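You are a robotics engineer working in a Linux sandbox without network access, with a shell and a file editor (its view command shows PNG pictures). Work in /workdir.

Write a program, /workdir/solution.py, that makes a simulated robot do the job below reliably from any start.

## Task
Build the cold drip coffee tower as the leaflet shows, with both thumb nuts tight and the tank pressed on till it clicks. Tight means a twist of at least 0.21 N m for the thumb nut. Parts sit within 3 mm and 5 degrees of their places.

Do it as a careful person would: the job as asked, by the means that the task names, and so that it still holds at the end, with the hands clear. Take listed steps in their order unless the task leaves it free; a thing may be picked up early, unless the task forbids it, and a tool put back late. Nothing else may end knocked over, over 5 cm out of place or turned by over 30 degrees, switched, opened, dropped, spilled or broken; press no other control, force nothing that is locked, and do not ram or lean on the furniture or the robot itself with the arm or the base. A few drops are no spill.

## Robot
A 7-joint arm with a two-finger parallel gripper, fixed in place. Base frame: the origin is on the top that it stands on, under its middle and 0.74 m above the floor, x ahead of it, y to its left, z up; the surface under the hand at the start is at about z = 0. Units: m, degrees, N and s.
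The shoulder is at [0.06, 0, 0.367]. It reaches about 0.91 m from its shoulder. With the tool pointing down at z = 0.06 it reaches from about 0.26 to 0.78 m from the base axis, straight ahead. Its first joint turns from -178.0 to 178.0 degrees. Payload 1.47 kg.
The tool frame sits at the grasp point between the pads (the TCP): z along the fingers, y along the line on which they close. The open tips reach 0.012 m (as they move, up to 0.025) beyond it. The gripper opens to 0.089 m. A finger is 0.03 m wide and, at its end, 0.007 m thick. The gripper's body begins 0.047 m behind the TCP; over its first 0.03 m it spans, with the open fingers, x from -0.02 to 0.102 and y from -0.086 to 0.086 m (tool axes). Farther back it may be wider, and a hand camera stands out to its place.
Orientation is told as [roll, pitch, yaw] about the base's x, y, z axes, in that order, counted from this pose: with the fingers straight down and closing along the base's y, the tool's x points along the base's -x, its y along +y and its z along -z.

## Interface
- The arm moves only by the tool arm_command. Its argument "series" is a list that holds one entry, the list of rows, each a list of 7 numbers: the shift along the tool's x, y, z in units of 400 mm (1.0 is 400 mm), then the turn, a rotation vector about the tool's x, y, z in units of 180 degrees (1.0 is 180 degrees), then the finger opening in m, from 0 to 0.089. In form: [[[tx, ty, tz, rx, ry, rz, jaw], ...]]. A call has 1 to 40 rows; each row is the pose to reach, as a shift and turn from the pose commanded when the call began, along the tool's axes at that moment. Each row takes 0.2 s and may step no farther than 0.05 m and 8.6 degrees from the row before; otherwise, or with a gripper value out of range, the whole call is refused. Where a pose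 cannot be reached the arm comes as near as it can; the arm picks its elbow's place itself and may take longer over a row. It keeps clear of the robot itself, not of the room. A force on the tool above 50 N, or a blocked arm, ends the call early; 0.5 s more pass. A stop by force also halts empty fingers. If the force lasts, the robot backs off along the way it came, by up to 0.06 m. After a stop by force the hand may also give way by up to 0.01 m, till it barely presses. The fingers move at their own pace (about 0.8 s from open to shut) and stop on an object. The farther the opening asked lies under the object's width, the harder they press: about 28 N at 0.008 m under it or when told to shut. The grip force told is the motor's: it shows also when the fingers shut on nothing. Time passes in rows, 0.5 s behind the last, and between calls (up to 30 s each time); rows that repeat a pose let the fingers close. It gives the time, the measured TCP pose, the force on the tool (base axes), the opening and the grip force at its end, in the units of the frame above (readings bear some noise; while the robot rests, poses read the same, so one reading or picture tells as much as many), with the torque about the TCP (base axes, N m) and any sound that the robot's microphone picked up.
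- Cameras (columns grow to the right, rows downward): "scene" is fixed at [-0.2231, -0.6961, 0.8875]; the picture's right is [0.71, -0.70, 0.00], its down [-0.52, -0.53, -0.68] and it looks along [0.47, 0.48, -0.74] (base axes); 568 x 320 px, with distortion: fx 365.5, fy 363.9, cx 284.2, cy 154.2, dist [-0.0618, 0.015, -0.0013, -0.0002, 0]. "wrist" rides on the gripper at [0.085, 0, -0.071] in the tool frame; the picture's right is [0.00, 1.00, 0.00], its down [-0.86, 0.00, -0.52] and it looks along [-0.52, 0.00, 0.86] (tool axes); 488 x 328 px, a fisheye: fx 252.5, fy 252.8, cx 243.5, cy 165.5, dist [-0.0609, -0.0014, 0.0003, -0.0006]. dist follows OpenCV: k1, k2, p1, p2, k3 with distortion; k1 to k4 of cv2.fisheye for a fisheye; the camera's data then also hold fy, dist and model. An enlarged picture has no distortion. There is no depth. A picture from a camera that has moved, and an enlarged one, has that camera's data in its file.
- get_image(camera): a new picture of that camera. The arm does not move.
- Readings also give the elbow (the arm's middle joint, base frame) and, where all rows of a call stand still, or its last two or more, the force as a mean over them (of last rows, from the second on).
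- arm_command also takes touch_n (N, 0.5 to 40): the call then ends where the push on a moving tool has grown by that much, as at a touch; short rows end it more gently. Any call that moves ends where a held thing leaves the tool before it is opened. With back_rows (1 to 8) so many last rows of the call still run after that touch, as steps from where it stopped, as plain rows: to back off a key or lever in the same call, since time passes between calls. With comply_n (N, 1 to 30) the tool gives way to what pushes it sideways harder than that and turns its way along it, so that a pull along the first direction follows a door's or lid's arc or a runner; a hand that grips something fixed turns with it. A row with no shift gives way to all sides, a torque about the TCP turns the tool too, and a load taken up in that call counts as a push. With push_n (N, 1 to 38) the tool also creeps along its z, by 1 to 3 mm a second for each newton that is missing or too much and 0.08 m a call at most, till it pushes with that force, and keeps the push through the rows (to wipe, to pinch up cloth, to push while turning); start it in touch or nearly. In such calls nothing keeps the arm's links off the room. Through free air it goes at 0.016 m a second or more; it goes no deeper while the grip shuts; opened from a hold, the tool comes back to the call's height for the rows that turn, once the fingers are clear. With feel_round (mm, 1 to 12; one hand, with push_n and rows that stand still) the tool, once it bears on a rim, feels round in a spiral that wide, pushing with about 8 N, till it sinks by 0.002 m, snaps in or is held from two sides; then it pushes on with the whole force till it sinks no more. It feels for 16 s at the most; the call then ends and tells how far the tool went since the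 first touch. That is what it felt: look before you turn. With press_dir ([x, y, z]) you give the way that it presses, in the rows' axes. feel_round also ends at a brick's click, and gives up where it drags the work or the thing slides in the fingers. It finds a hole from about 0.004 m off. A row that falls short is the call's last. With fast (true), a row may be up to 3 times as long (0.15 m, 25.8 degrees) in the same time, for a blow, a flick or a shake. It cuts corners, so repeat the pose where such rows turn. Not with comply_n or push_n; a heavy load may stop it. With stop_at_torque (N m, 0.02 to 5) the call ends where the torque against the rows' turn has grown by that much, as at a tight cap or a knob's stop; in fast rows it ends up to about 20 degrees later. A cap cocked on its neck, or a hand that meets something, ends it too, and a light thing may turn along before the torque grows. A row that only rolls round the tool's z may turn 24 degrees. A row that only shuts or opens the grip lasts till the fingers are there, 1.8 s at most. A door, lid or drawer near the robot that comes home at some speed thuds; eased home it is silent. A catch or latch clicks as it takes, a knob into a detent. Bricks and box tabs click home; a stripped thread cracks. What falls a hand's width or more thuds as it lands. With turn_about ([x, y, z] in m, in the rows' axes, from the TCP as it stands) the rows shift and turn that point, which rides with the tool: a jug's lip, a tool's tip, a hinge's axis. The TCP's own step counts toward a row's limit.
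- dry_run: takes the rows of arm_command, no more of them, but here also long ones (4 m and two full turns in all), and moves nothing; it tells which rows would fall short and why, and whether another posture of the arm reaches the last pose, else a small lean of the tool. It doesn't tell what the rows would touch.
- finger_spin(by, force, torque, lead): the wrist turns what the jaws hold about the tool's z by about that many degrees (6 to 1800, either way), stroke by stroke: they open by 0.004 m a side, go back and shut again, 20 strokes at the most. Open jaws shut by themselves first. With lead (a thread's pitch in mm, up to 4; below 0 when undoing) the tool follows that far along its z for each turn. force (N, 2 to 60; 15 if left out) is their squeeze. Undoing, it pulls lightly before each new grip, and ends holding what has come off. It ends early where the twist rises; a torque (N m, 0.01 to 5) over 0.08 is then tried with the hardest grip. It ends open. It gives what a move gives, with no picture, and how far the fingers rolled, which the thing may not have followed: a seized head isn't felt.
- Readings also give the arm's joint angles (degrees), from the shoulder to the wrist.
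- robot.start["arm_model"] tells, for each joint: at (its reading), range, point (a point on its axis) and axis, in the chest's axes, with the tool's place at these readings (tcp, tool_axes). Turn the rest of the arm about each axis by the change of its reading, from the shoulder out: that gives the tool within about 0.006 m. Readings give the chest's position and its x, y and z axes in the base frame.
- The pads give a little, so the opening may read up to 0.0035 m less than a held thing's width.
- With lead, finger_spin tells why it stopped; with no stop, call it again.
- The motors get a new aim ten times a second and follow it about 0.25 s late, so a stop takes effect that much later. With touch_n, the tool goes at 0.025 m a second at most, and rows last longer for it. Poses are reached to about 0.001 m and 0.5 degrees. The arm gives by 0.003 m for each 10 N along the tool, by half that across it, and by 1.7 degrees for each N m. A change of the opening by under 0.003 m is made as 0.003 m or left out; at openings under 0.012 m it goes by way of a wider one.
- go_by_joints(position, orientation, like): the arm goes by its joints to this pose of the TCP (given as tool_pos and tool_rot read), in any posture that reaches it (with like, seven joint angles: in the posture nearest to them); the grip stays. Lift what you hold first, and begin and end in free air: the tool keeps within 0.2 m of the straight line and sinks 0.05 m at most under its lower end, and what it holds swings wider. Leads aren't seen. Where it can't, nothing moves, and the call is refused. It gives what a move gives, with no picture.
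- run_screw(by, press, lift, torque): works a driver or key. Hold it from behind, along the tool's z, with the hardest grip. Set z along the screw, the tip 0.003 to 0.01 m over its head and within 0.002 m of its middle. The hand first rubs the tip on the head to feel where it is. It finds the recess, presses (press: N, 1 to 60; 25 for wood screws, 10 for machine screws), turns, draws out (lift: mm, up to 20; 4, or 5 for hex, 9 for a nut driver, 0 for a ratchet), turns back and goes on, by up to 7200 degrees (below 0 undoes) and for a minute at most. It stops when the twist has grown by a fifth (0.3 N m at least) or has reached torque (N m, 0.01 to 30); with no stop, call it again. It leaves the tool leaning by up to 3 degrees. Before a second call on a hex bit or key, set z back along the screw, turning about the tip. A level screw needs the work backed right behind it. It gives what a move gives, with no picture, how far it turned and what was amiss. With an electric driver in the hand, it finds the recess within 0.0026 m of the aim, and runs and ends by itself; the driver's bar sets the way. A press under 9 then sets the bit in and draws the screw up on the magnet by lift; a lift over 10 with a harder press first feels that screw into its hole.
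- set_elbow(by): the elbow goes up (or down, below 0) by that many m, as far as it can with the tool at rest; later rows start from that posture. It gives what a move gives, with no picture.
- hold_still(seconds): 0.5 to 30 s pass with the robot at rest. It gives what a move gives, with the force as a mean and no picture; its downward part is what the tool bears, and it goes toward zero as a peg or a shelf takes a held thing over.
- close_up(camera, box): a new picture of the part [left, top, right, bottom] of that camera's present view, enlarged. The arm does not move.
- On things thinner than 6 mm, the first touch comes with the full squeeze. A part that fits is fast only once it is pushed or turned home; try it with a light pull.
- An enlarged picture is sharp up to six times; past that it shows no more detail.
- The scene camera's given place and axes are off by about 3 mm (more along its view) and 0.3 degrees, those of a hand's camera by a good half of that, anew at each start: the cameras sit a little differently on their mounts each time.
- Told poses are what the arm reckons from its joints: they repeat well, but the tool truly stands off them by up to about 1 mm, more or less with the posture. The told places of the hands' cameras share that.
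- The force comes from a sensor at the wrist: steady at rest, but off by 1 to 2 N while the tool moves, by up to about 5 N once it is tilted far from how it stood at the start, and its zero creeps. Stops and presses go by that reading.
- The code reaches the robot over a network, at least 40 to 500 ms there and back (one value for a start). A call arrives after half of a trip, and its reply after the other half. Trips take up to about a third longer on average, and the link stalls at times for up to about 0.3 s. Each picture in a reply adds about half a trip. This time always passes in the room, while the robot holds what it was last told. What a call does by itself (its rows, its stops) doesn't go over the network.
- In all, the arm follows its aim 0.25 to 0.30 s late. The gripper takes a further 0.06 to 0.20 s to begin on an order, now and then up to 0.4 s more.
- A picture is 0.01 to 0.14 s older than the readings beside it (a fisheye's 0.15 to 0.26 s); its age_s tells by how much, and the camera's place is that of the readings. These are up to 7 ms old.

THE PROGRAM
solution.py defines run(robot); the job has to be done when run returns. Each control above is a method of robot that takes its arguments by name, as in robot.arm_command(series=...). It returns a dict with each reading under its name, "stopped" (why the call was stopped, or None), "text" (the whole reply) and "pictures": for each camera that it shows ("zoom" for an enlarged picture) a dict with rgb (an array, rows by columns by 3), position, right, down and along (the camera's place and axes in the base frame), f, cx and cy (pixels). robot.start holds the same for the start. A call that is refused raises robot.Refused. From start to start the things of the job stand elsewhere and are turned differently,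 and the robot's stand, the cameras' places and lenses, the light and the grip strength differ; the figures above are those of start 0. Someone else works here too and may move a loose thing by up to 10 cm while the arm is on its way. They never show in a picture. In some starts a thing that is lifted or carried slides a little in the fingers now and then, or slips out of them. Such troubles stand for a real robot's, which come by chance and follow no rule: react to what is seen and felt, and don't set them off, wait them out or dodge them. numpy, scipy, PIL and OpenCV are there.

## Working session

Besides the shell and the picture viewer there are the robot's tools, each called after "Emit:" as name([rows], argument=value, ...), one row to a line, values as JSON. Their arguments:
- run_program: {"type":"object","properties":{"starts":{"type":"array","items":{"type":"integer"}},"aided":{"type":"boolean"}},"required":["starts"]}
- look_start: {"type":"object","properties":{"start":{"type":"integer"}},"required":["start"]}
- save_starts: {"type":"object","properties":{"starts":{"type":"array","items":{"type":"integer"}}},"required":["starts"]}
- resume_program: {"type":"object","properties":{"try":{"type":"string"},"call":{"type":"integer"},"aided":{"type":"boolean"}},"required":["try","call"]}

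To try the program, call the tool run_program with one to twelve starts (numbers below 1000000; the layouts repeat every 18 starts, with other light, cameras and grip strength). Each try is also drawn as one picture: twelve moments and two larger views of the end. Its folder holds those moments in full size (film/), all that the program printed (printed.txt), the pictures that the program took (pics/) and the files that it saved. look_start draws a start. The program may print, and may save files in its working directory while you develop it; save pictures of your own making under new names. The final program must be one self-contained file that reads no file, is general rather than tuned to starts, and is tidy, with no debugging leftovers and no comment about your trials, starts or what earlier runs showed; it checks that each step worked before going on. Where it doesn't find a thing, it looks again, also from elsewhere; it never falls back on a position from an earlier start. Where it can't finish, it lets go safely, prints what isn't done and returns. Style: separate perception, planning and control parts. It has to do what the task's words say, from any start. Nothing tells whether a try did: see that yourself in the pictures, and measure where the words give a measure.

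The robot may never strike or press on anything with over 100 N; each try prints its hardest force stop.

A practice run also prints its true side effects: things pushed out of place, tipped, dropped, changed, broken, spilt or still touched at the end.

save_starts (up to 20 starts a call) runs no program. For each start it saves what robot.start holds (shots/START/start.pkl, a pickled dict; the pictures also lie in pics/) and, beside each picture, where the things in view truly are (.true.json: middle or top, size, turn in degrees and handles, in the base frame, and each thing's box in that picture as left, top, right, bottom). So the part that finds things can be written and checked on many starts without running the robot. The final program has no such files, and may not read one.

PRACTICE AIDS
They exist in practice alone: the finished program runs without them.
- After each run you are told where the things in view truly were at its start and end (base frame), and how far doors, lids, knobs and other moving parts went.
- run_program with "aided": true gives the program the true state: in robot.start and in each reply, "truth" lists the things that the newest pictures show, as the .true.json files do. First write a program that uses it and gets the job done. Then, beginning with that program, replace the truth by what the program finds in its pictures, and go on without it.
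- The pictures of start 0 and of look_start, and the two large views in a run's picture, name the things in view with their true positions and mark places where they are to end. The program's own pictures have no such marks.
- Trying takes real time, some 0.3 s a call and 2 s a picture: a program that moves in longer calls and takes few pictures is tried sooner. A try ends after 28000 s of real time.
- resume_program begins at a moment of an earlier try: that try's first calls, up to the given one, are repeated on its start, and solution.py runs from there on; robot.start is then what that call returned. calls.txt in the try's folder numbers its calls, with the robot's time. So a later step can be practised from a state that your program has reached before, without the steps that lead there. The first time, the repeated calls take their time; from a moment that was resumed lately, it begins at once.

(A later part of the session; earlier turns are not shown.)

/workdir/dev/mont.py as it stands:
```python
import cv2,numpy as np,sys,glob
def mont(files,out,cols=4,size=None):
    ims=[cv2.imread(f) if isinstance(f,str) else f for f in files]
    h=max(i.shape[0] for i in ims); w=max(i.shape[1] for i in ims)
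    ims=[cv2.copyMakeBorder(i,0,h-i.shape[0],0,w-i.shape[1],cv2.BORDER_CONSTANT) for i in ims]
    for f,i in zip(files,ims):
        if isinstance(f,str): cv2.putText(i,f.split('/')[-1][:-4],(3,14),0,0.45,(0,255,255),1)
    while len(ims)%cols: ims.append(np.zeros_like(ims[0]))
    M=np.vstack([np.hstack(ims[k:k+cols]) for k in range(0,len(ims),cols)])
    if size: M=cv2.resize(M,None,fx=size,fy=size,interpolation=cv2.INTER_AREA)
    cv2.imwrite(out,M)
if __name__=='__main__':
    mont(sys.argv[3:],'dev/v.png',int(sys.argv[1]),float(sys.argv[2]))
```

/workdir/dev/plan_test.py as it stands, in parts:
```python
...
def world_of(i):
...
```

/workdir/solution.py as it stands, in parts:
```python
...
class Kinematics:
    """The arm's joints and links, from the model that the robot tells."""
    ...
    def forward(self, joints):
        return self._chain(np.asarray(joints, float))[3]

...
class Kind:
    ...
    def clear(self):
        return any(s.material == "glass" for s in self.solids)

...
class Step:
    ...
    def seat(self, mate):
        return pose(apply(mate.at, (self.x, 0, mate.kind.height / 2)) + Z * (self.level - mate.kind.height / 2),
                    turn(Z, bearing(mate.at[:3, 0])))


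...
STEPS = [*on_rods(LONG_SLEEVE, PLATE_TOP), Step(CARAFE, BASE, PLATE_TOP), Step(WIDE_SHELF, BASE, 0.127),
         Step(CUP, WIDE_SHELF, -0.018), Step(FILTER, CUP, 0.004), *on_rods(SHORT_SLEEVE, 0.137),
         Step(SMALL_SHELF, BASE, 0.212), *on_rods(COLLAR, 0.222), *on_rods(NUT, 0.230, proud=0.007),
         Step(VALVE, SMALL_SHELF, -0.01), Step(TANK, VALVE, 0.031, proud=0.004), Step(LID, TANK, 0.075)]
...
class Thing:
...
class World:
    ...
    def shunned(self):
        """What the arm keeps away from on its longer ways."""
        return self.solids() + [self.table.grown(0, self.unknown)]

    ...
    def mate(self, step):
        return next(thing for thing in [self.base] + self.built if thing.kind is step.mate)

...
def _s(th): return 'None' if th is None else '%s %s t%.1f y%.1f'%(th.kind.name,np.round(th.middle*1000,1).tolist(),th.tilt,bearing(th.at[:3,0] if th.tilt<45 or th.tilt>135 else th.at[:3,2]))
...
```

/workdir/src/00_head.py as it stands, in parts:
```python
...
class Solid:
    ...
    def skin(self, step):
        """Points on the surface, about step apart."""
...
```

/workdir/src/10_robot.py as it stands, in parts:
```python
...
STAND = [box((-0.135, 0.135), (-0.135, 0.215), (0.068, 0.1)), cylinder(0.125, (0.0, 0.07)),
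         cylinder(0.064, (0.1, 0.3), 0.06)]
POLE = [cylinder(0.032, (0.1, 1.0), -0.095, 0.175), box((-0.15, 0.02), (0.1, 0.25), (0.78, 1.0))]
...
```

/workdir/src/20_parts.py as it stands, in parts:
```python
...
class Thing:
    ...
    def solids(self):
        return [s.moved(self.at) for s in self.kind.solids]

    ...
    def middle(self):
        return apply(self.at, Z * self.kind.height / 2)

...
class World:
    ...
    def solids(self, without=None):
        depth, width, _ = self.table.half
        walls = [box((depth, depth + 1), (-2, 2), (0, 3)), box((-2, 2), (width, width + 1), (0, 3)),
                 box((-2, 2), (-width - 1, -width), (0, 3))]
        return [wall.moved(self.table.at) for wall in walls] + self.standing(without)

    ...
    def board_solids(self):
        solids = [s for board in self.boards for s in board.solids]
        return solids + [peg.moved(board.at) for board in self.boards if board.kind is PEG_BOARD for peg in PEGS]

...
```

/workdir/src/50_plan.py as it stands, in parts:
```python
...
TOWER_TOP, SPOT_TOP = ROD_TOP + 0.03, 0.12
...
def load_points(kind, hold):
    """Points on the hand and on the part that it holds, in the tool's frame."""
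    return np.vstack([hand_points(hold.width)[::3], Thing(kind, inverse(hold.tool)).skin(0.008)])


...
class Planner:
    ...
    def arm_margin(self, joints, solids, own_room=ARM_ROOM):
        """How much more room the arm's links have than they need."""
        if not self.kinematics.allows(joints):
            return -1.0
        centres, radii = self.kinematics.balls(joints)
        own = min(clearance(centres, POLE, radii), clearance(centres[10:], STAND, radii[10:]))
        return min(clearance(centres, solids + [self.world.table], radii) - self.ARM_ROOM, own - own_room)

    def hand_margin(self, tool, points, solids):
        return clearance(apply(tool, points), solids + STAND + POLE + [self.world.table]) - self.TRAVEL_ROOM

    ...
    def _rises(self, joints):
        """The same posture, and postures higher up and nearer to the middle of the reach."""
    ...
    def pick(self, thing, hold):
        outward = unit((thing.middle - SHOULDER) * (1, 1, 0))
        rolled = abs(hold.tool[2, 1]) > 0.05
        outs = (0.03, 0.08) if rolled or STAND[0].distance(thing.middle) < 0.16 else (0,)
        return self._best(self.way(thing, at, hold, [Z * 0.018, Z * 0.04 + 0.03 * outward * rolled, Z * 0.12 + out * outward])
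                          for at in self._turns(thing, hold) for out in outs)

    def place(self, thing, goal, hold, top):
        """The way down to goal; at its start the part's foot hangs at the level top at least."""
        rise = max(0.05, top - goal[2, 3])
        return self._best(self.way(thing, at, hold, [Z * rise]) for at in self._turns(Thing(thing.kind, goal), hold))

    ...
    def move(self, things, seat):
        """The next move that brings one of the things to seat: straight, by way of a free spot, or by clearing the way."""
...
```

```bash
        self._sift(views, around, 0.25)
        self._search_table(lambda missing: kind in missing)

    def find_tower(self):
        """Finds the base again after it has been shifted."""
        base, built = self.world.base, self.world.built
        self.world.unknown = 0.33
        views = self._pictures(self.planner.vantage(base.at[:3, 3], 0.5, spin) for spin in (0, 90, -90))
        bare = replace(self.world, base=None, built=[])
        self.world.unknown = 0.09
        for guess in Finder(bare, views, base.at[:3, 3], 0.2).guess([BASE]):
            flipped = guess.at[:3, 0] @ base.at[:3, 0] < 0
            guess = fit(Thing(BASE, guess.at @ pose(axes=turn(Z, 180 * flipped))), views, SHIFTED, (0.008, 0.003))[0]
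            self.world.move_tower(guess.at)
E
cat > src/80_hand.py <<'E'


# ======================================================================================
# Control: taking parts and setting them down
# ======================================================================================

class Astray(Trouble):
    """A part is not where it was; it should be somewhere round a point."""

    def __init__(self, message, around):
        super().__init__(message)
        self.around = around


class TowerShifted(Trouble):
    """The base is not where it was."""


class Hand:
    """Takes a part, keeps track of how it sits between the fingers, and lets go of it."""

    def __init__(self, arm, camera, planner):
        self.arm, self.camera, self.planner, self.world = arm, camera, planner, planner.world
        self.kind = self.hold = self.bias = None

    @property
    def part(self):
        return Thing(self.kind, self.arm.at @ inverse(self.hold.tool))

    @property
    def points(self):
        return load_points(self.kind, self.hold)

    def _look(self, thing):
        return self.camera.zoom(thing.skin(0.01), 0.012)

    def _sight(self, thing, views):
        """Adds a look at thing to the views, and fits it to them."""
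        view = self._look(thing)
        if view is None:
            return thing
        views.append(view)
        propped = min(abs(thing.tilt - tilt) for tilt in (0, 90, 180)) > 5
        seen = local_fit(thing, views, PROPPED if propped else SHIFTED, (0.006, 0.002, 0.001), self.world.standing(thing))
        if seen is None:
            raise Astray(f"the {thing.kind.name} is not where it was", thing.middle)
        return seen

    def approach(self, move):
        """Goes down the way to the part, by sight. Gives the way's poses as they were gone."""
        thing, way, views = move.thing, move.pick, []
        planned = thing.at
        self.arm.set_jaw(way.jaw)
        self.arm.travel(way.joints, hand_points(way.jaw)[::3])
        for leg in (slice(1, -1), slice(-1, None)):
            thing.at = self._sight(thing, views).at
            poses = [thing.at @ inverse(planned) @ T for T in way.poses]
            if gap(poses[-1], way.poses[-1])[0] > np.clip(way.room - 0.001, 0.002, 0.008):
                raise Trouble(f"the {thing.kind.name} stands aside from where it was expected")
            if leg.start < 0 and gap(self.arm.aim, poses[-2])[0] > 0.0015:
                self.arm.go(poses[-2])
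            for T in poses[leg]:
                if self.arm.line(T, step=0.04 if leg.start > 0 else 0.003, touch_n=5) and gap(self.arm.at, T)[0] > 0.003:
                    raise Astray(f"the hand met something on its way to the {thing.kind.name}", thing.middle)
        return poses

    def take(self, move):
        """Takes the part and lifts it clear."""
        thing, poses = move.thing, self.approach(move)
        self.arm.set_jaw(move.hold.width - 0.012)
        self.arm.rest()
        if not -0.006 < self.arm.opening - move.hold.width < 0.005:
            self.arm.set_jaw(move.pick.jaw)
            raise Astray(f"the fingers did not close on the {thing.kind.name}", thing.middle)
        self.world.loose.remove(thing)
        in_tool = inverse(self.arm.at) @ poses[-1] @ inverse(move.hold.tool)
        in_tool[1, 3] = inverse(move.hold.tool)[1, 3]
        self.kind, self.hold, self.bias = thing.kind, Hold(move.hold.width, inverse(in_tool)), np.eye(4)
        view = self._look(self.part)
        gripped = local_fit(self.part, [view], GRIPPED, (0.003, 0.001), self.world.standing()) or self.part
        self.hold = Hold(move.hold.width, inverse(gripped.at) @ self.arm.at)
        self.bias = inverse((self._in_hand(view) or gripped).at) @ gripped.at
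        for T in poses[-2::-1]:
            self.arm.go(T)
        self.check()

    def _in_hand(self, view):
        return local_fit(self.part, [view], HELD, (0.003, 0.001))

    def holds(self):
        return self.hold is not None and self.arm.opening > self.hold.width - 0.007

    def check(self):
        """Looks how the part sits in the fingers by now."""
        self.arm.rest()
        if not self.holds():
            raise Trouble(f"the {self.kind.name} slipped out of the fingers")
        view, part = self._look(self.part), self.part
        seen = self._in_hand(view)
        if seen is None or gap(seen.at, part.at)[0] > 0.0015:
            slid = fit(part, [view], SLID, (0.015, 0.006, 0.002), frame=self.arm.at)[0]
            seen = max(filter(None, [seen, local_fit(slid, [view], HELD, (0.002, 0.001))]),
                       key=lambda thing: evidence(thing, [view])[0], default=None)
        if seen is not None:
            self.hold = Hold(self.hold.width, inverse(seen.at @ self.bias) @ self.arm.at)

    def lower(self, level, slowly=0.008, touch=4):
        """Lowers the tool to level, the last stretch slowly, and tells whether it touched something before."""
        for aim, step in ((level + slowly, 0.04), (level, 0.0015)):
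            drop = self.arm.aim[2, 3] - aim
            if drop > 0.002 and self.arm.line(shifted(self.arm.aim, -Z * drop), step, touch_n=touch):
                return True
        return False

    def let_go(self, jaw):
        """Opens the fingers and gives the part as it was left."""
        part = self.part
        self.arm.set_jaw(jaw)
        self.kind = self.hold = None
        return part

    def set_down(self, spot):
        """Stands the part on the table at spot."""
        way = self.planner.place(self.part, spot, self.hold, SPOT_TOP)
        if way is None:
            raise Trouble(f"the {self.kind.name} cannot be set down there")
        self.arm.travel(way.joints, self.points)
        self.check()
        tool = way.at @ self.hold.tool
        self.arm.go(shifted(tool, Z * (way.poses[0][2, 3] - tool[2, 3])))
        self.lower(tool[2, 3] - 0.004, slowly=0.014)
        self.world.loose.append(Thing(self.let_go(way.jaw).kind, way.at))
        self.arm.rise(way.poses[0][2, 3])
E
cat > src/90_build.py <<'E'


# ======================================================================================
# Control: the job
# ======================================================================================

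class Builder:
    """Carries out the leaflet's steps, and checks each of them."""
    TIGHT, PITCH = 0.3, 1.25

    def __init__(self, robot):
        pictures = robot.start["pictures"]
        self.world = World(find_table([View(pictures["scene"]), View(pictures["wrist"], robot.start["opening"])]))
        self.planner = Planner(Kinematics(robot.start), self.world)
        self.arm = Arm(robot, self.planner)
        self.camera = Camera(robot, self.arm)
        self.scout = Scout(self.arm, self.camera, self.planner)
        self.hand = Hand(self.arm, self.camera, self.planner)

    def _sight_base(self):
        base = self.world.base
        screens = self.hand.part.solids + [s for thing in self.world.built for s in thing.solids]
        seen = local_fit(base, [self.camera.zoom(base.solids[0].skin(0.03), 0.02), self.camera.whole()], SHIFTED,
                         (0.012, 0.004, 0.002), screens)
        if seen is None:
            raise TowerShifted("the base is not where it was")
        self.world.move_tower(seen.at)

    def _sight_seat(self, step):
        """The seat as it shows from both sides of the present pose, past the part in the hand."""
        mate, hover = self.world.mate(step), self.arm.aim
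        if step.kind is CARAFE:
            spots, margin, floor = [apply(mate.at, Z * PLATE_TOP)], 0.045, 0.0
        elif mate.kind is BASE:
            spots, margin, floor = [apply(mate.at, (x, 0, ROD_TOP)) for x in ([step.x] if step.x else [-ROD_X, ROD_X])], 0.015, 0.222
        else:
            top = mate.middle[2] + mate.kind.height / 2
            spots, margin, floor = [mate.middle + Z * mate.kind.height / 2], 0.036, top - 0.03
        screens, views = [box((-2, 2), (-2, 2), (-1, floor))] + self.world.standing(mate), []
        aside = unit(hover[:3, 1] * (1, 1, 0)) * 0.04
        for look in [T for T in (shifted(hover, aside), shifted(hover, -aside))
                     if self.planner.can_shift(self.arm.joints, T, self.hand.points)] or [hover]:
            self.arm.go(look)
            views += [self.camera.zoom(spot, margin, self.hand.part.solids) for spot in spots]
        seen = local_fit(mate, views, SEATED, (0.003, 0.0012), screens)
        return step.seat(seen or mate)

    def _insert(self, step, seat, tool):
        """Lowers the part till it rests on its seat, and tells whether it got there."""
        mate = self.world.mate(step)
        level = tool[2, 3] + step.proud
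        entry = tool[2, 3] - seat[2, 3] + mate.middle[2] + mate.kind.height / 2
        for _ in range(3):
            touched = self.arm.aim[2, 3] > entry > level + 0.015 and self.hand.lower(entry - 0.005, slowly=0.011)
            touched = touched or self.hand.lower(level - 0.004, slowly=0.014)
            if not self.hand.holds() or self.arm.at[2, 3] < level + 0.0025:
                return True
            self.arm.push_down(8, feel_round=3)
        return False

    def _tighten(self, seat):
        """Turns the nut stroke by stroke till it is tight."""
        centre = apply(seat, Z * self.hand.hold.tool[2, 3])
        yaw = bearing(centre - SHOULDER) + 180
        self.arm.set_jaw(self.hand.hold.width + 0.01)
        for _ in range(26):
            level = max(self.arm.at[2, 3], centre[2])
            self.arm.line(pose((*centre[:2], level), tool_axes(yaw + 70)))
            if self.arm.spin(140, self.TIGHT, self.PITCH):
                return
        raise Trouble("the thumb nut does not get tight")

    def _press(self):
        """Presses the tank on till it clicks."""
        if not any(self.arm.push_down(force, rows=10) for force in (15, 28, 38)):
            raise Trouble("the tank does not click")

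    def _verify(self, step, seat):
        """Looks whether the part sits on its seat, and if so enters it as built."""
        part = Thing(step.kind, seat)
        seen = local_fit(part, [self.camera.zoom(part.skin(0.01), 0.012)], SEATED, (0.003, 0.0012), self.world.standing())
        if seen is not None:
            self.world.built.append(Thing(step.kind, shifted(seat, (seen.middle - part.middle) * (1, 1, 0))))
        return seen is not None

    def _build_in(self, step):
        """Brings the part in the hand to its seat."""
        seat = step.seat(self.world.mate(step))
        way = self.planner.place(self.hand.part, seat, self.hand.hold, TOWER_TOP)
        if way is None:
            raise Trouble(f"the {step.kind.name} is not held so that it can be built in")
        self.arm.travel(way.joints, self.hand.points)
        self._sight_base()
        for _ in range(3):
            sighted = self._sight_seat(step)
            self.hand.check()
            tool = sighted @ inverse(seat) @ way.at @ self.hand.hold.tool
            hover = shifted(tool, Z * (way.poses[0][2, 3] - way.poses[-1][2, 3]))
            self.arm.go(hover)
            if self._insert(step, sighted, tool):
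                break
            self.arm.rise(hover[2, 3])
        else:
            raise Trouble(f"the {step.kind.name} does not go onto its seat")
        if step.kind is NUT:
            self._tighten(sighted)
        if step.kind is TANK:
            self._press()
        self.hand.let_go(way.jaw)
        self.arm.rise(self.arm.aim[2, 3] + 0.025)
        seated = self._verify(step, sighted)
        self.arm.rise(max(hover[2, 3], self.arm.aim[2, 3] + 0.025))
        if not seated and not self._recheck(step):
            raise Astray(f"the {step.kind.name} is not on its seat", sighted[:3, 3])

    def _recheck(self, step):
        """Looks at the step's seat from other sides."""
        seat = step.seat(self.world.mate(step))
        top = apply(seat, Z * step.kind.height)
        screens = [s for s in self.world.standing() if s.distance(top) > 0.005]
        return any(self.scout.visit(self.planner.vantage(top + Z * 0.002, 0.48, spin, screens)) and self._verify(step, seat)
                   for spin in (0, 90))

    def _attempt(self, step):
        """Makes the next move toward the step's end."""
        if not any(thing.kind is step.kind for thing in self.world.loose):
            self.scout.search(step.kind, self.world.base.middle)
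        things = [thing for thing in self.world.loose if thing.kind is step.kind]
        if not things:
            raise Trouble(f"the {step.kind.name} is not to be found")
        move = self.planner.move(things, step.seat(self.world.mate(step)))
        self.hand.take(move)
        if move.spot is None:
            self._build_in(step)
        else:
            self.hand.set_down(move.spot)

    def free_hand(self):
        """Sets down what the hand holds, and rises into free air."""
        self.arm.rest()
        above_tower = self.world.base is not None and self.world.base.solids[0].distance(self.arm.at[:3, 3] * (1, 1, 0)) < 0.03
        self.arm.rise(0.4 if above_tower else 0.17)
        if self.hand.holds():
            spot = self.planner.spot_for(self.hand.part, self.hand.hold)
            if spot is None:
                raise Trouble(f"there is no place to set the {self.hand.kind.name} down")
            self.hand.set_down(spot)

    def _recover(self, step, trouble):
        """Gets the hand free and the world right again."""
        around = getattr(trouble, "around", None)
        if self.hand.hold is not None and not self.hand.holds():
            around = self.hand.let_go(self.hand.hold.width + 0.01).middle
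        self.free_hand()
        if isinstance(trouble, TowerShifted):
            self.scout.find_tower()
        if around is not None and not (around[2] > 0.1 and self._recheck(step)):
            self.scout.search(step.kind, around)

    def do(self, step):
        done, troubles = len(self.world.built) + 1, []
        for _ in range(10):
            try:
                if troubles:
                    self._recover(step, troubles.pop())
                if len(self.world.built) < done:
                    self._attempt(step)
            except Trouble as trouble:
                print(f"Trying again: {trouble}.")
                troubles.append(trouble)
            if len(self.world.built) == done:
                return
        raise Trouble(f"the {step.kind.name} could not be built in")


def run(robot):
    builder = None
    try:
        builder = Builder(robot)
        builder.scout.explore()
        for step in STEPS:
            builder.do(step)
        print("The tower is built.")
    except (Trouble, robot.Refused) as trouble:
        left = STEPS[len(builder.world.built) if builder else 0:]
        print(f"Stopped: {trouble}. Not built in: {', '.join(step.kind.name for step in left)}.")
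    if builder:
        with suppress(Trouble, robot.Refused):
            builder.free_hand()
E
python3 - <<'E'
import sys; sys.path.insert(0,'/workdir/dev')
from ed import *
edit('/workdir/src/00_head.py',('from dataclasses import dataclass, field\n','from contextlib import suppress\nfrom dataclasses import dataclass, field, replace\n'))
edit('/workdir/src/32_fit.py',('''@dataclass
class Edges:''','''# How far a thing is likely to be from where it is expected: along three axes (m) and about them (degrees).
SHIFTED = (0.003, 0.003, 0.0005, 0.2, 0.2, 2)
PROPPED = (0.003, 0.003, 0.001, 5, 5, 5)
GRIPPED = (0.001, 0.001, 0.0002, 0.7, 0.7, 2)
HELD = (0.001, 0.001, 0.001, 1, 1, 1)
SLID = (0.006, 0.0003, 0.006, 0.5, 6, 0.5)
SEATED = (0.0012, 0.0012, 0.0008, 0.15, 0.15, 0.6)


@dataclass
class Edges:'''),
('''    for screen in [s.grown(0.0008, 0.0008) for s in view.hand] + [s for s in screens if s.material != "glass"]:''',
 '''    for screen in [s.grown(0.0008, 0.0008) for s in view.hand + view.load] + [s for s in screens if s.material != "glass"]:'''))
edit('/workdir/src/30_view.py',('self.opening, self.tint = opening, None','self.opening, self.load, self.tint = opening, [], None'))
edit('/workdir/src/40_camera.py',
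('''    def _view(self, picture):
        view = View(picture, self.arm.opening).mount(self.error)
        view.tint = self.tint
        return view
''','''    def _view(self, picture, load=()):
        view = View(picture, self.arm.opening).mount(self.error)
        view.tint, view.load = self.tint, list(load)
        return view

    def learn_tint(self, views):
        self.tint = table_tint(views)
        for view in views:
            view.tint = self.tint
'''),
('''    def zoom(self, points, margin):
        """An enlarged picture of the points, with a margin round them; None if too few of them are in view."""''',
'''    def shows_well(self, thing, screens):
        """Whether thing is near, in full view, and seen from above but not straight down."""
        if not self.sees(thing.skin(0.03) + 0.0).all():
            return False
        sight = thing.middle - self.lens.eye
        hand = [s.moved(self.arm.at).grown(0.006, 0.006) for s in finger_solids(self.arm.opening) + palm_solids()[:1]]
        return (np.linalg.norm(sight) < 0.45 and angle_between(sight, -Z) > 12 and angle_between(sight, self.lens.at[:3, 2]) < 30
                and not any(hidden(point, self.lens.eye, screens + hand) for point in (thing.middle, thing.at[:3, 3] + Z * 0.004)))

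    def zoom(self, points, margin, load=()):
        """An enlarged picture of the points, with a margin round them; None if too few of them are in view.

        Load are the solids of a part in the hand, which screen the view."""'''),
('["pictures"]["zoom"])','["pictures"]["zoom"], load)'),(' + 0.0).all()',').all()'))
cut('/workdir/src/50_plan.py','def hidden(','def load_points','')
edit('/workdir/src/00_head.py',('''def box(x, y, z''','''def hidden(point, eye, solids):
    return any(s.entry(eye, point[None])[0] < 1 for s in solids if s.material != "glass")


def box(x, y, z'''))
E
cat > dev/hook.py <<'E'


# ---------------- dev hook (never part of the final program) ----------------
import time as _tm, pickle as _pk, traceback as _tb, os as _os, copy as _cp
np.set_printoptions(precision=4,suppress=True,linewidth=200)
_KINDS={k.name:k for k in PARTS+[BASE,PEG_BOARD,RACK,SOMETHING,LEAFLET,LEAFLET_FOOT]}
_R=None; _B=None; _N=[0]
def _t(th): return None if th is None else (th.kind.name,th.at.copy())
def _s(th): return 'None' if th is None else '%s %s t%.1f y%.1f'%(th.kind.name,np.round(th.middle*1000,1).tolist(),th.tilt,bearing(th.at[:3,0] if th.tilt<45 or th.tilt>135 else th.at[:3,2]))
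def _v(v):
    d={k:x for k,x in v.__dict__.items() if k not in('levels','materials','hand','rgb','load')}
    d['load']=[(s.at,s.half,s.material) for s in v.load]; d['jpg']=cv2.imencode('.png',v.rgb)[1]; return d
def _sol(ss): return [(s.at,tuple(s.half),s.material) for s in ss]
def _dump(tag,obj):
    _N[0]+=1; _pk.dump(obj,open('d%03d_%s.pkl'%(_N[0],tag),'wb')); return 'd%03d'%_N[0]
def _world(w): return dict(table=_sol([w.table]),unknown=w.unknown,fixtures=_sol(w.fixtures),boards=[_t(t) for t in w.boards],base=_t(w.base),loose=[_t(t) for t in w.loose],built=[_t(t) for t in w.built])
def _unworld(d,w=None):
    T=lambda t:None if t is None else Thing(_KINDS[t[0]],t[1])
    w=w or World(None); w.table=Solid(*d['table'][0]); w.unknown=d['unknown']; w.fixtures=[Solid(*s) for s in d['fixtures']]
    w.boards=[T(t) for t in d['boards']]; w.base=T(d['base']); w.loose=[T(t) for t in d['loose']]; w.built=[T(t) for t in d['built']]; return w
def _wrap(cls,name,before=None,after=None):
    fn=getattr(cls,name)
    def g(self,*a,**k):
        if before: before(self,*a,**k)
        t0=_tm.process_time()
        try: r=fn(self,*a,**k)
        except Trouble as e: _R.note('!!',name,type(e).__name__,e); raise
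        if after: after(self,r,_tm.process_time()-t0,*a,**k)
        return r
    setattr(cls,name,g)
def _truth(th):
    c=[t for t in getattr(_R._r,'truth',None) or _R.__dict__.get('truth',[]) if np.linalg.norm(np.array(t['centre'])-th.middle)<0.02]
    return ' TRUE %s'%[(t['name'],t['centre'],t['tilt']) for t in c] if c else ''
def _install():
    global local_fit
    lf=local_fit
    def local_fit(thing,views,slack,reaches,screens=()):
        vs=[v for v in views if v is not None]; r=lf(thing,views,slack,reaches,screens)
        f=r or fit(thing,vs,slack,reaches,screens=screens)[0]; ev=evidence(f,vs,screens)
        import sys; who=sys._getframe(1).f_code.co_name
        tag=_dump(who.strip('_'),dict(thing=_t(thing),fit=_t(f),views=[_v(v) for v in vs],slack=slack,reaches=reaches,screens=_sol(screens),tool=_B.arm.at))
        _R.note(tag,who,'OK' if r else 'REJECT','ev%.2f len%.2f'%ev,'d',np.round((f.middle-thing.middle)*1000,1).tolist(),'%.1fdeg'%gap(f.at,thing.at)[1],_s(f),_truth(f))
        return r
    def state(b,step):
        _pk.dump(dict(world=_world(b.world),error=b.camera.error,tint=b.camera.tint,start=_START,jaw=b.arm.jaw,call=_R.n),open('state%02d.pkl'%len(b.world.built),'wb'))
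        _R.note('=== STEP',len(b.world.built),step.kind.name,'call',_R.n)
    _wrap(Builder,'do',state)
    _wrap(Finder,'guess',None,lambda f,r,t,kinds,toppled=False:_R.note('guess %.1fs'%t,len(kinds),toppled,'; '.join(_s(x) for x in r),
        _dump('guess',dict(views=[_v(v) for v in f.views],world=_world(_B.world),found=[_t(x) for x in r],kinds=[k.name for k in kinds])) if len(r)<len(kinds) or kinds[0] is not BASE and kinds[0] in PARTS else ''))
    fi=Finder.__init__
    def init(f,world,views,around,radius,ruled_out=()): fi(f,world,views,around,radius,ruled_out); f.args=(_world(world),around,radius)
    Finder.__init__=init
    _wrap(Finder,'identify',None,lambda f,r,t,kinds:_R.note(_dump('identify',dict(views=[_v(v) for v in f.views],args=f.args,found=[_t(x) for x in r])),'identify %.1fs'%t,np.round(f.args[1]*1000).tolist(),'; '.join(_s(x)+' ev%.2f'%evidence(x,f.views)[0] for x in r)))
    _wrap(Planner,'move',None,lambda p,m,t,*a:_R.note('move %.1fs'%t,_s(m.thing),'hold',(*m.thing.kind.fitting,*m.thing.kind.fetching).index(m.hold),'room %.1f'%(m.pick.room*1000),'spot',None if m.spot is None else m.spot[:2,3]))
    _wrap(Scout,'_calibrate',None,lambda s,r,t:_R.note('calib',s.camera.error[:3,3]*1000,Rotation.from_matrix(s.camera.error[:3,:3]).as_rotvec(degrees=True),_s(s.world.base)))
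    _wrap(Hand,'check',None,lambda h,r,t:_R.note('in hand',np.round(inverse(h.hold.tool)[:3,3]*1000,1).tolist(),np.round(inverse(h.hold.tool)[:3,2],3).tolist()))
    _wrap(Builder,'_insert',None,lambda b,r,t,step,seat,tool:_R.note('insert',r,np.round((b.arm.at[:3,3]-tool[:3,3])*1000,1).tolist()))
    _wrap(Builder,'_recover',lambda b,step,tr:_R.note('RECOVER',type(tr).__name__,tr))
    _wrap(Arm,'travel')
_run=run
def run(robot):
    global _R,_B,_START
    _R=_Log(robot); _install(); _START=robot.start
    init=Builder.__init__
    def binit(b,r):
        global _B,_START
        _B=b
        if not RESUME: return init(b,r)
        d=_pk.load(open(RESUME,'rb')); now=r.start; _START=r.start=d['start']; init(b,r); b.arm._read(now if 'tool_pos' in now else robot.hold_still(seconds=0.5))
        _unworld(d['world'],b.world); b.camera.error,b.camera.tint,b.arm.jaw=d['error'],d['tint'],d['jaw']; b.scout.explore=lambda:None
        do=b.do; b.do=lambda step:do(step) if len(b.world.built)<=STEPS.index(step)<=LAST else None
    Builder.__init__=binit
    if not RESUME:
        do=Builder.do; Builder.do=lambda b,step:do(b,step) if STEPS.index(step)<=LAST else None
    try: _run(_R)
    except Exception: _R.note(_tb.format_exc()); print(_tb.format_exc()[-600:])
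    _R.note('END'); _pk.dump(dict(world=_world(_B.world),start=_START,error=_B.camera.error,tint=_B.camera.tint),open('end.pkl','wb'))
E
cat > dev/build.sh <<'E'
#!/bin/bash
# build.sh final | build.sh [LAST [RESUME_STATE]]
cd /workdir
if [ "$1" = final ]; then cat src/*.py > solution.py
else (cat src/*.py dev/logrobot.py dev/hook.py; echo "LAST=${1:-99}; RESUME='${2}'") > solution.py; fi
python3 -c "import ast;ast.parse(open('solution.py').read())"; python3 -m pyflakes solution.py 2>/dev/null | head
E
chmod +x dev/build.sh; sed -i "s/if r.get('truth'): s.truth=r\['truth'\]/s.truth=r.get('truth') or s.__dict__.get('truth',[])/" dev/logrobot.py; sed -i "s/getattr(_R._r,'truth',None) or //" dev/hook.py; dev/build.sh
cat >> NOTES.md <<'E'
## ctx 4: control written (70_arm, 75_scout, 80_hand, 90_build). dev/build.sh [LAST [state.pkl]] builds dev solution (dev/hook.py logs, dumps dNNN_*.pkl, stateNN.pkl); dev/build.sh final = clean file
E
cat > dev/plan_test.py <<'E'
exec(open('/workdir/dev/env.py').read())
import json,time,re
def world_of(i):
    s=start(i); P=s['pictures']; table=find_table([View(P['scene']),View(P['wrist'],OPEN)]); seen={}
    for cam in ['scene','wrist']:
        for th in json.load(open(f'shots/{i}/pics/000_{cam}.true.json'))['things']: seen[(th['name'],tuple(th['centre']))]=th
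    for f in sorted(glob.glob('runs/*/survey.pkl')):
        if int(f.split('start')[1].split('/')[0])%18==i:
            for th in pickle.load(open(f,'rb'))['truth']:
                if th['name'] in ('leaflet','parts board') or not any(k[0]==th['name'] and np.linalg.norm(np.subtract(k[1],th['centre']))<0.01 for k in seen): seen[(th['name'],tuple(th['centre']))]=th
    w=true_world(table,seen.values()); w.unknown=0.09; return s,w
def play(name,s,w):
    pl=Planner(Kinematics(s),w); q=np.array(s['joint angles']); out=[]; t0=time.time()
    for step in STEPS[len(w.built):]:
        kind=step.kind; seat=step.seat(w.mate(step))
        try:
            for n in range(4):
                c=[t for t in w.loose if t.kind is kind]
                if not c: break
                m=pl.move(c,seat); th=m.thing; k=(*th.kind.fitting,*th.kind.fetching).index(m.hold)
                r1=pl.route(q,m.pick.joints,hand_points(m.pick.jaw)[::3]); w.loose.remove(th)
                place=pl.place(th,seat,m.hold,TOWER_TOP) if m.spot is None else pl.place(th,m.spot,m.hold,SPOT_TOP)
                r2=pl.route(m.pick.joints,place.joints,load_points(th.kind,m.hold)); q=place.joints
                out.append('%s%s h%d %.0f/%.0f'%(th.kind.name[:7],'' if m.spot is None else '*',k,m.pick.room*1000,place.room*1000))
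                if m.spot is None: break
                w.loose.append(Thing(th.kind,m.spot))
        except Trouble as e: out.append('!!! %s: %s'%(kind.name,e))
        w.built.append(Thing(kind,seat))
    print(name,'%.0fs'%(time.time()-t0),' | '.join(x for x in out if os.environ.get('ALL') or '*' in x or '!!!' in x or not ' h0' in x or re.search(r' h\d+ [0-5]/|/[0-4]$',x)),flush=True)
def one(a):
    if a.isdigit(): play(a,*world_of(int(a)))
    else: d=pickle.load(open(a,'rb')); play(a,d['start'],_unworld(d['world']))
if __name__=='__main__':
    from multiprocessing import Pool
    with Pool(2) as p: p.map(one,sys.argv[1:],1)
E
cat >> dev/env.py <<'E'
exec(open('/workdir/dev/hook.py').read().split('def _wrap')[0])
def unview(d):
    v=View.__new__(View); v.__dict__.update(d); v.rgb=cv2.imdecode(d['jpg'],1); v.load=[Solid(*s) for s in d['load']]; return v
def TH(t): return Thing(_KINDS[t[0]],t[1])
def dump(run,tag): return pickle.load(open(glob.glob(f'/workdir/runs/{run}*/{tag}*.pkl')[0],'rb'))
E
time python3 dev/plan_test.py $(seq 0 17)
```

```text
0 32s wide-ho h7 10/30 | thumb n* h1 7/23 | tank* h11 4/60
1 42s wide-ho h3 9/19 | grounds h1 20/16 | !!! collar: there is no free way for the arm | !!! thumb nut: the hand cannot get at the thumb nut | tank* h5 60/49 | lid h1 60/60
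3 25s !!! wide-hole shelf: the hand cannot get at the wide-hole shelf | lid* h0 51/60 | !!! tank: the hand cannot get at the tank
2 38s carafe* h3 8/59 | grounds h1 18/13 | !!! short sleeve: the hand cannot get at the short sleeve | lid* h0 51/60 | !!! tank: the hand cannot get at the tank
5 24s wide-ho h7 11/30 | tank* h7 43/60
4 29s long sl h0 5/7 | wide-ho h7 10/30 | !!! collar: there is no free way for the arm | !!! thumb nut: there is no free way for the arm | !!! thumb nut: there is no free way for the arm | drip va h1 60/27 | lid h3 3/60
6 22s wide-ho h3 10/19 | stem fi h1 60/23 | !!! collar: there is no free way for the arm
8 37s wide-ho h3 36/19 | thumb n* h1 21/33 | !!! tank: there is no free way for the arm
7 61s carafe* h1 59/21 | !!! carafe: there is no free way for the arm | grounds h1 60/6 | stem fi h1 60/11 | short s h1 60/7 | collar h3 45/8 | !!! tank: there is no free way for the arm | !!! lid: there is no free way for the arm
10 30s thumb n* h5 60/60 | lid h1 60/60
9 44s short s h1 40/7 | collar h1 39/8 | !!! thumb nut: there is no free way for the arm | tank* h7 60/24
12 28s wide-ho h7 10/30 | collar h1 8/8 | tank* h7 60/60 | lid h1 60/60
11 39s !!! carafe: the hand cannot get at the carafe
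14 40s collar h3 14/8 | thumb n* h1 26/60 | tank* h5 37/60
13 45s wide-ho h11 9/32 | thumb n* h1 28/23 | tank* h11 41/60
16 50s !!! carafe: there is no free way for the arm | !!! grounds cup: there is no free way for the arm | !!! short sleeve: the hand cannot get at the short sleeve | collar h3 46/7 | thumb n* h2 59/60 | thumb n* h1 60/60 | drip va h1 11/27 | !!! lid: there is no free way for the arm
15 64s carafe* h1 4/40 | wide-ho h3 10/19 | short s h1 8/7 | !!! collar: the hand cannot get at the collar
17 85s !!! carafe: the hand cannot bring the carafe to its place | stem fi h0 3/16 | carafe* h13 3/52 | !!! thumb nut: there is no free way for the arm | tank* h5 60/60
real	6m46.179s
user	11m38.313s
sys	0m0.581s
```

```bash
cd /workdir && wc -l src/*.py solution.py && tail -2 solution.py && cat > dev/why.py <<'E'
exec(open('/workdir/dev/plan_test.py').read().split("if __name__")[0])
import collections
WHY=collections.Counter()
def _prof(frame,event,arg):
    if event=='return' and frame.f_code.co_name in('way','follow','passable','posture'):
        bad=arg is None or arg is False or isinstance(arg,np.bool_) and not arg
        WHY[(frame.f_code.co_name,frame.f_lineno,'bad' if bad else 'ok')]+=1
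def why(fn):
    WHY.clear(); sys.setprofile(_prof)
    try: r=fn()
    except Trouble as e: r=e
    sys.setprofile(None); L=open('/workdir/src/50_plan.py').read().split('\n')
    for k,n in sorted(WHY.items()): print('  ',k,n,L[k[1]-2].strip()[:90] if k[2]=='bad' else '')
    return r
def upto(i,n):
    s,w=world_of(i)
    for step in STEPS[:n]:
        c=[t for t in w.loose if t.kind is step.kind]
        if c: w.loose.remove(c[0])
        w.built.append(Thing(step.kind,step.seat(w.mate(step))))
    return w,Planner(Kinematics(s),w)
E
export OMP_NUM_THREADS=1 OPENBLAS_NUM_THREADS=1; cat > /tmp/w.py <<'E'
exec(open('/workdir/dev/why.py').read())
import traceback
for i,n in ((6,9),(4,9),(7,2),(16,2),(9,11)):
    w,pl=upto(i,n); st=STEPS[n]; seat=st.seat(w.mate(st))
    for th in [t for t in w.loose if t.kind is st.kind]:
        m=pl.move([th],seat); place=pl.place(th,seat,m.hold,TOWER_TOP); S=w.shunned(); P=load_points(th.kind,m.hold)
        print(i,_s(th),m.spot is not None)
        for q in (m.pick.joints,place.joints):
            print('   ',np.round(q),pl.kinematics.forward(q)[:3,3],'arm %.3f hand %.3f'%(pl.arm_margin(q,S),pl.hand_margin(pl.kinematics.forward(q),P,S)),[('%.3f'%pl.arm_margin(r,S),'%.3f'%pl.hand_margin(pl.kinematics.forward(r),P,S)) for r in pl._rises(q)][1:])
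E
python3 /tmp/w.py
```

```text
   203 src/00_head.py
   138 src/10_robot.py
   270 src/20_parts.py
   125 src/30_view.py
   177 src/32_fit.py
   177 src/35_detect.py
    52 src/40_camera.py
   278 src/50_plan.py
    89 src/70_arm.py
   143 src/75_scout.py
   133 src/80_hand.py
   189 src/90_build.py
  2073 solution.py
  4047 total
    _R.note('END'); _pk.dump(dict(world=_world(_B.world),start=_START,error=_B.camera.error,tint=_B.camera.tint),open('end.pkl','wb'))
LAST=99; RESUME=''
6 collar [300.0, 132.0, 4.0] t0.0 y32.0 False
    [ 29. -15.   0. 168.  -0.  27.  -3.] [0.3    0.132  0.1461] arm 0.010 hand 0.002 [('0.009', '0.032'), ('0.009', '0.032'), ('0.009', '0.032'), ('0.010', '0.032'), ('0.010', '0.032'), ('0.010', '-0.018'), ('0.038', '0.012'), ('-0.145', '-0.204')]
    [-33. -37. -13. 153.  -8.  63.  20.] [ 0.2567 -0.208   0.2991] arm 0.006 hand 0.003 [('0.001', '0.032'), ('0.030', '0.032'), ('0.038', '0.032'), ('0.038', '0.032'), ('0.038', '0.032'), ('0.038', '0.032')]
6 collar [392.0, -239.0, 4.0] t0.0 y71.0 False
    [ 40.  31. -73. 138.  48.  43. -21.] [ 0.392  -0.239   0.1461] arm 0.005 hand -0.001 [('0.009', '0.009'), ('0.012', '0.032'), ('0.011', '0.032'), ('0.011', '0.032'), ('0.015', '0.032'), ('0.005', '0.032'), ('0.038', '0.032'), ('0.038', '0.032'), ('0.038', '0.018')]
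    [-33. -37. -13. 153.  -8.  63.  20.] [ 0.2567 -0.208   0.2991] arm 0.006 hand 0.003 [('0.001', '0.032'), ('0.030', '0.032'), ('0.038', '0.032'), ('0.038', '0.032'), ('0.038', '0.032'), ('0.038', '0.032')]
4 collar [544.0, 59.0, 4.0] t0.0 y-161.0 False
    [  7.  20.   0. 125.  -0.  36.   3.] [0.544  0.059  0.1461] arm 0.035 hand 0.002 [('0.035', '0.006'), ('0.035', '0.006'), ('0.035', '0.006'), ('0.035', '0.006'), ('0.035', '0.006'), ('0.035', '0.014'), ('0.038', '0.032'), ('-0.022', '-0.046')]
    [-21. -42. -24. 154. -18.  66.  -5.] [ 0.2453 -0.2061  0.2991] arm 0.017 hand 0.003 [('0.016', '0.032'), ('0.034', '0.032'), ('0.038', '0.032'), ('0.038', '0.032'), ('0.038', '0.032'), ('0.038', '0.032'), ('0.038', '0.032')]
4 collar [418.0, -235.0, 4.0] t0.0 y171.0 False
    [ -4.   9. -29. 144.  33.  22. 111.] [ 0.417  -0.2351  0.1488] arm 0.038 hand -0.015 [('0.038', '0.005'), ('0.024', '0.017'), ('0.021', '0.032'), ('0.021', '0.032'), ('0.023', '0.032'), ('0.038', '0.032'), ('0.038', '0.032'), ('0.038', '0.032'), ('0.038', '0.032')]
    [-45. -27.   0. 145.  -4.  73. -17.] [ 0.2462 -0.2066  0.3018] arm 0.031 hand 0.003 [('0.022', '0.032'), ('0.038', '0.032'), ('0.038', '0.032'), ('0.038', '0.032'), ('0.038', '0.032'), ('0.038', '0.032')]
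7 carafe [67.0, -192.0, 37.5] t0.0 y155.0 TrueTraceback (most recent call last):
  File "/tmp/w.py", line 8, in <module>
    for q in (m.pick.joints,place.joints):
                            ^^^^^^^^^^^^
AttributeError: 'NoneType' object has no attribute 'joints'
```

```bash
cd /workdir && cat >> dev/env.py <<'E'
def topview(w,c=(0.25,0),half=0.55,S=400,extra=(),title=''):
    im=np.full((S,S,3),255,'u1'); k=S/2/half
    px=lambda p:np.int32(np.c_[S/2-(p[:,1]-c[1])*k,S/2-(p[:,0]-c[0])*k])
    for ss,col in [([w.table],(250,225,200)),(STAND[:1]+STAND[2:]+POLE[:1],(90,90,90)),(w.fixtures,(200,200,200)),(w.board_solids(),(130,190,230)),(w.base.solids[:1],(60,90,140)),(w.base.solids[1:],(0,0,0))]+[(t.solids,(0,160,0) if t.kind.clear else (0,0,200)) for t in w.loose]:
        for s in ss: cv2.fillConvexPoly(im,cv2.convexHull(px(s.skin(0.01 if max(s.half)<0.1 else 0.1))),col)
    for t in w.loose: cv2.putText(im,t.kind.name.split()[-1][:3] if 'sleeve' not in t.kind.name else t.kind.name[:2],tuple(px(t.middle[None])[0]+(4,-4)),0,0.35,(0,0,0),1)
    for P,col in extra:
        for u in px(P): cv2.circle(im,tuple(u),0,col,-1)
    cv2.putText(im,title,(3,14),0,0.5,(0,0,255),1); return im
E
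export OMP_NUM_THREADS=1 OPENBLAS_NUM_THREADS=1; cat > /tmp/w.py <<'E'
exec(open('/workdir/dev/why.py').read())
ims=[]
for i in (1,2,3,7,11,15,16,17):
    s,w=world_of(i); ims.append(topview(w,(0.27,np.mean([t.middle[1] for t in w.loose])),0.52,400,title=str(i)))
mont(ims,'dev/v.png',4,1.0)
E
python3 /tmp/w.py
```

```text
(no output)
```

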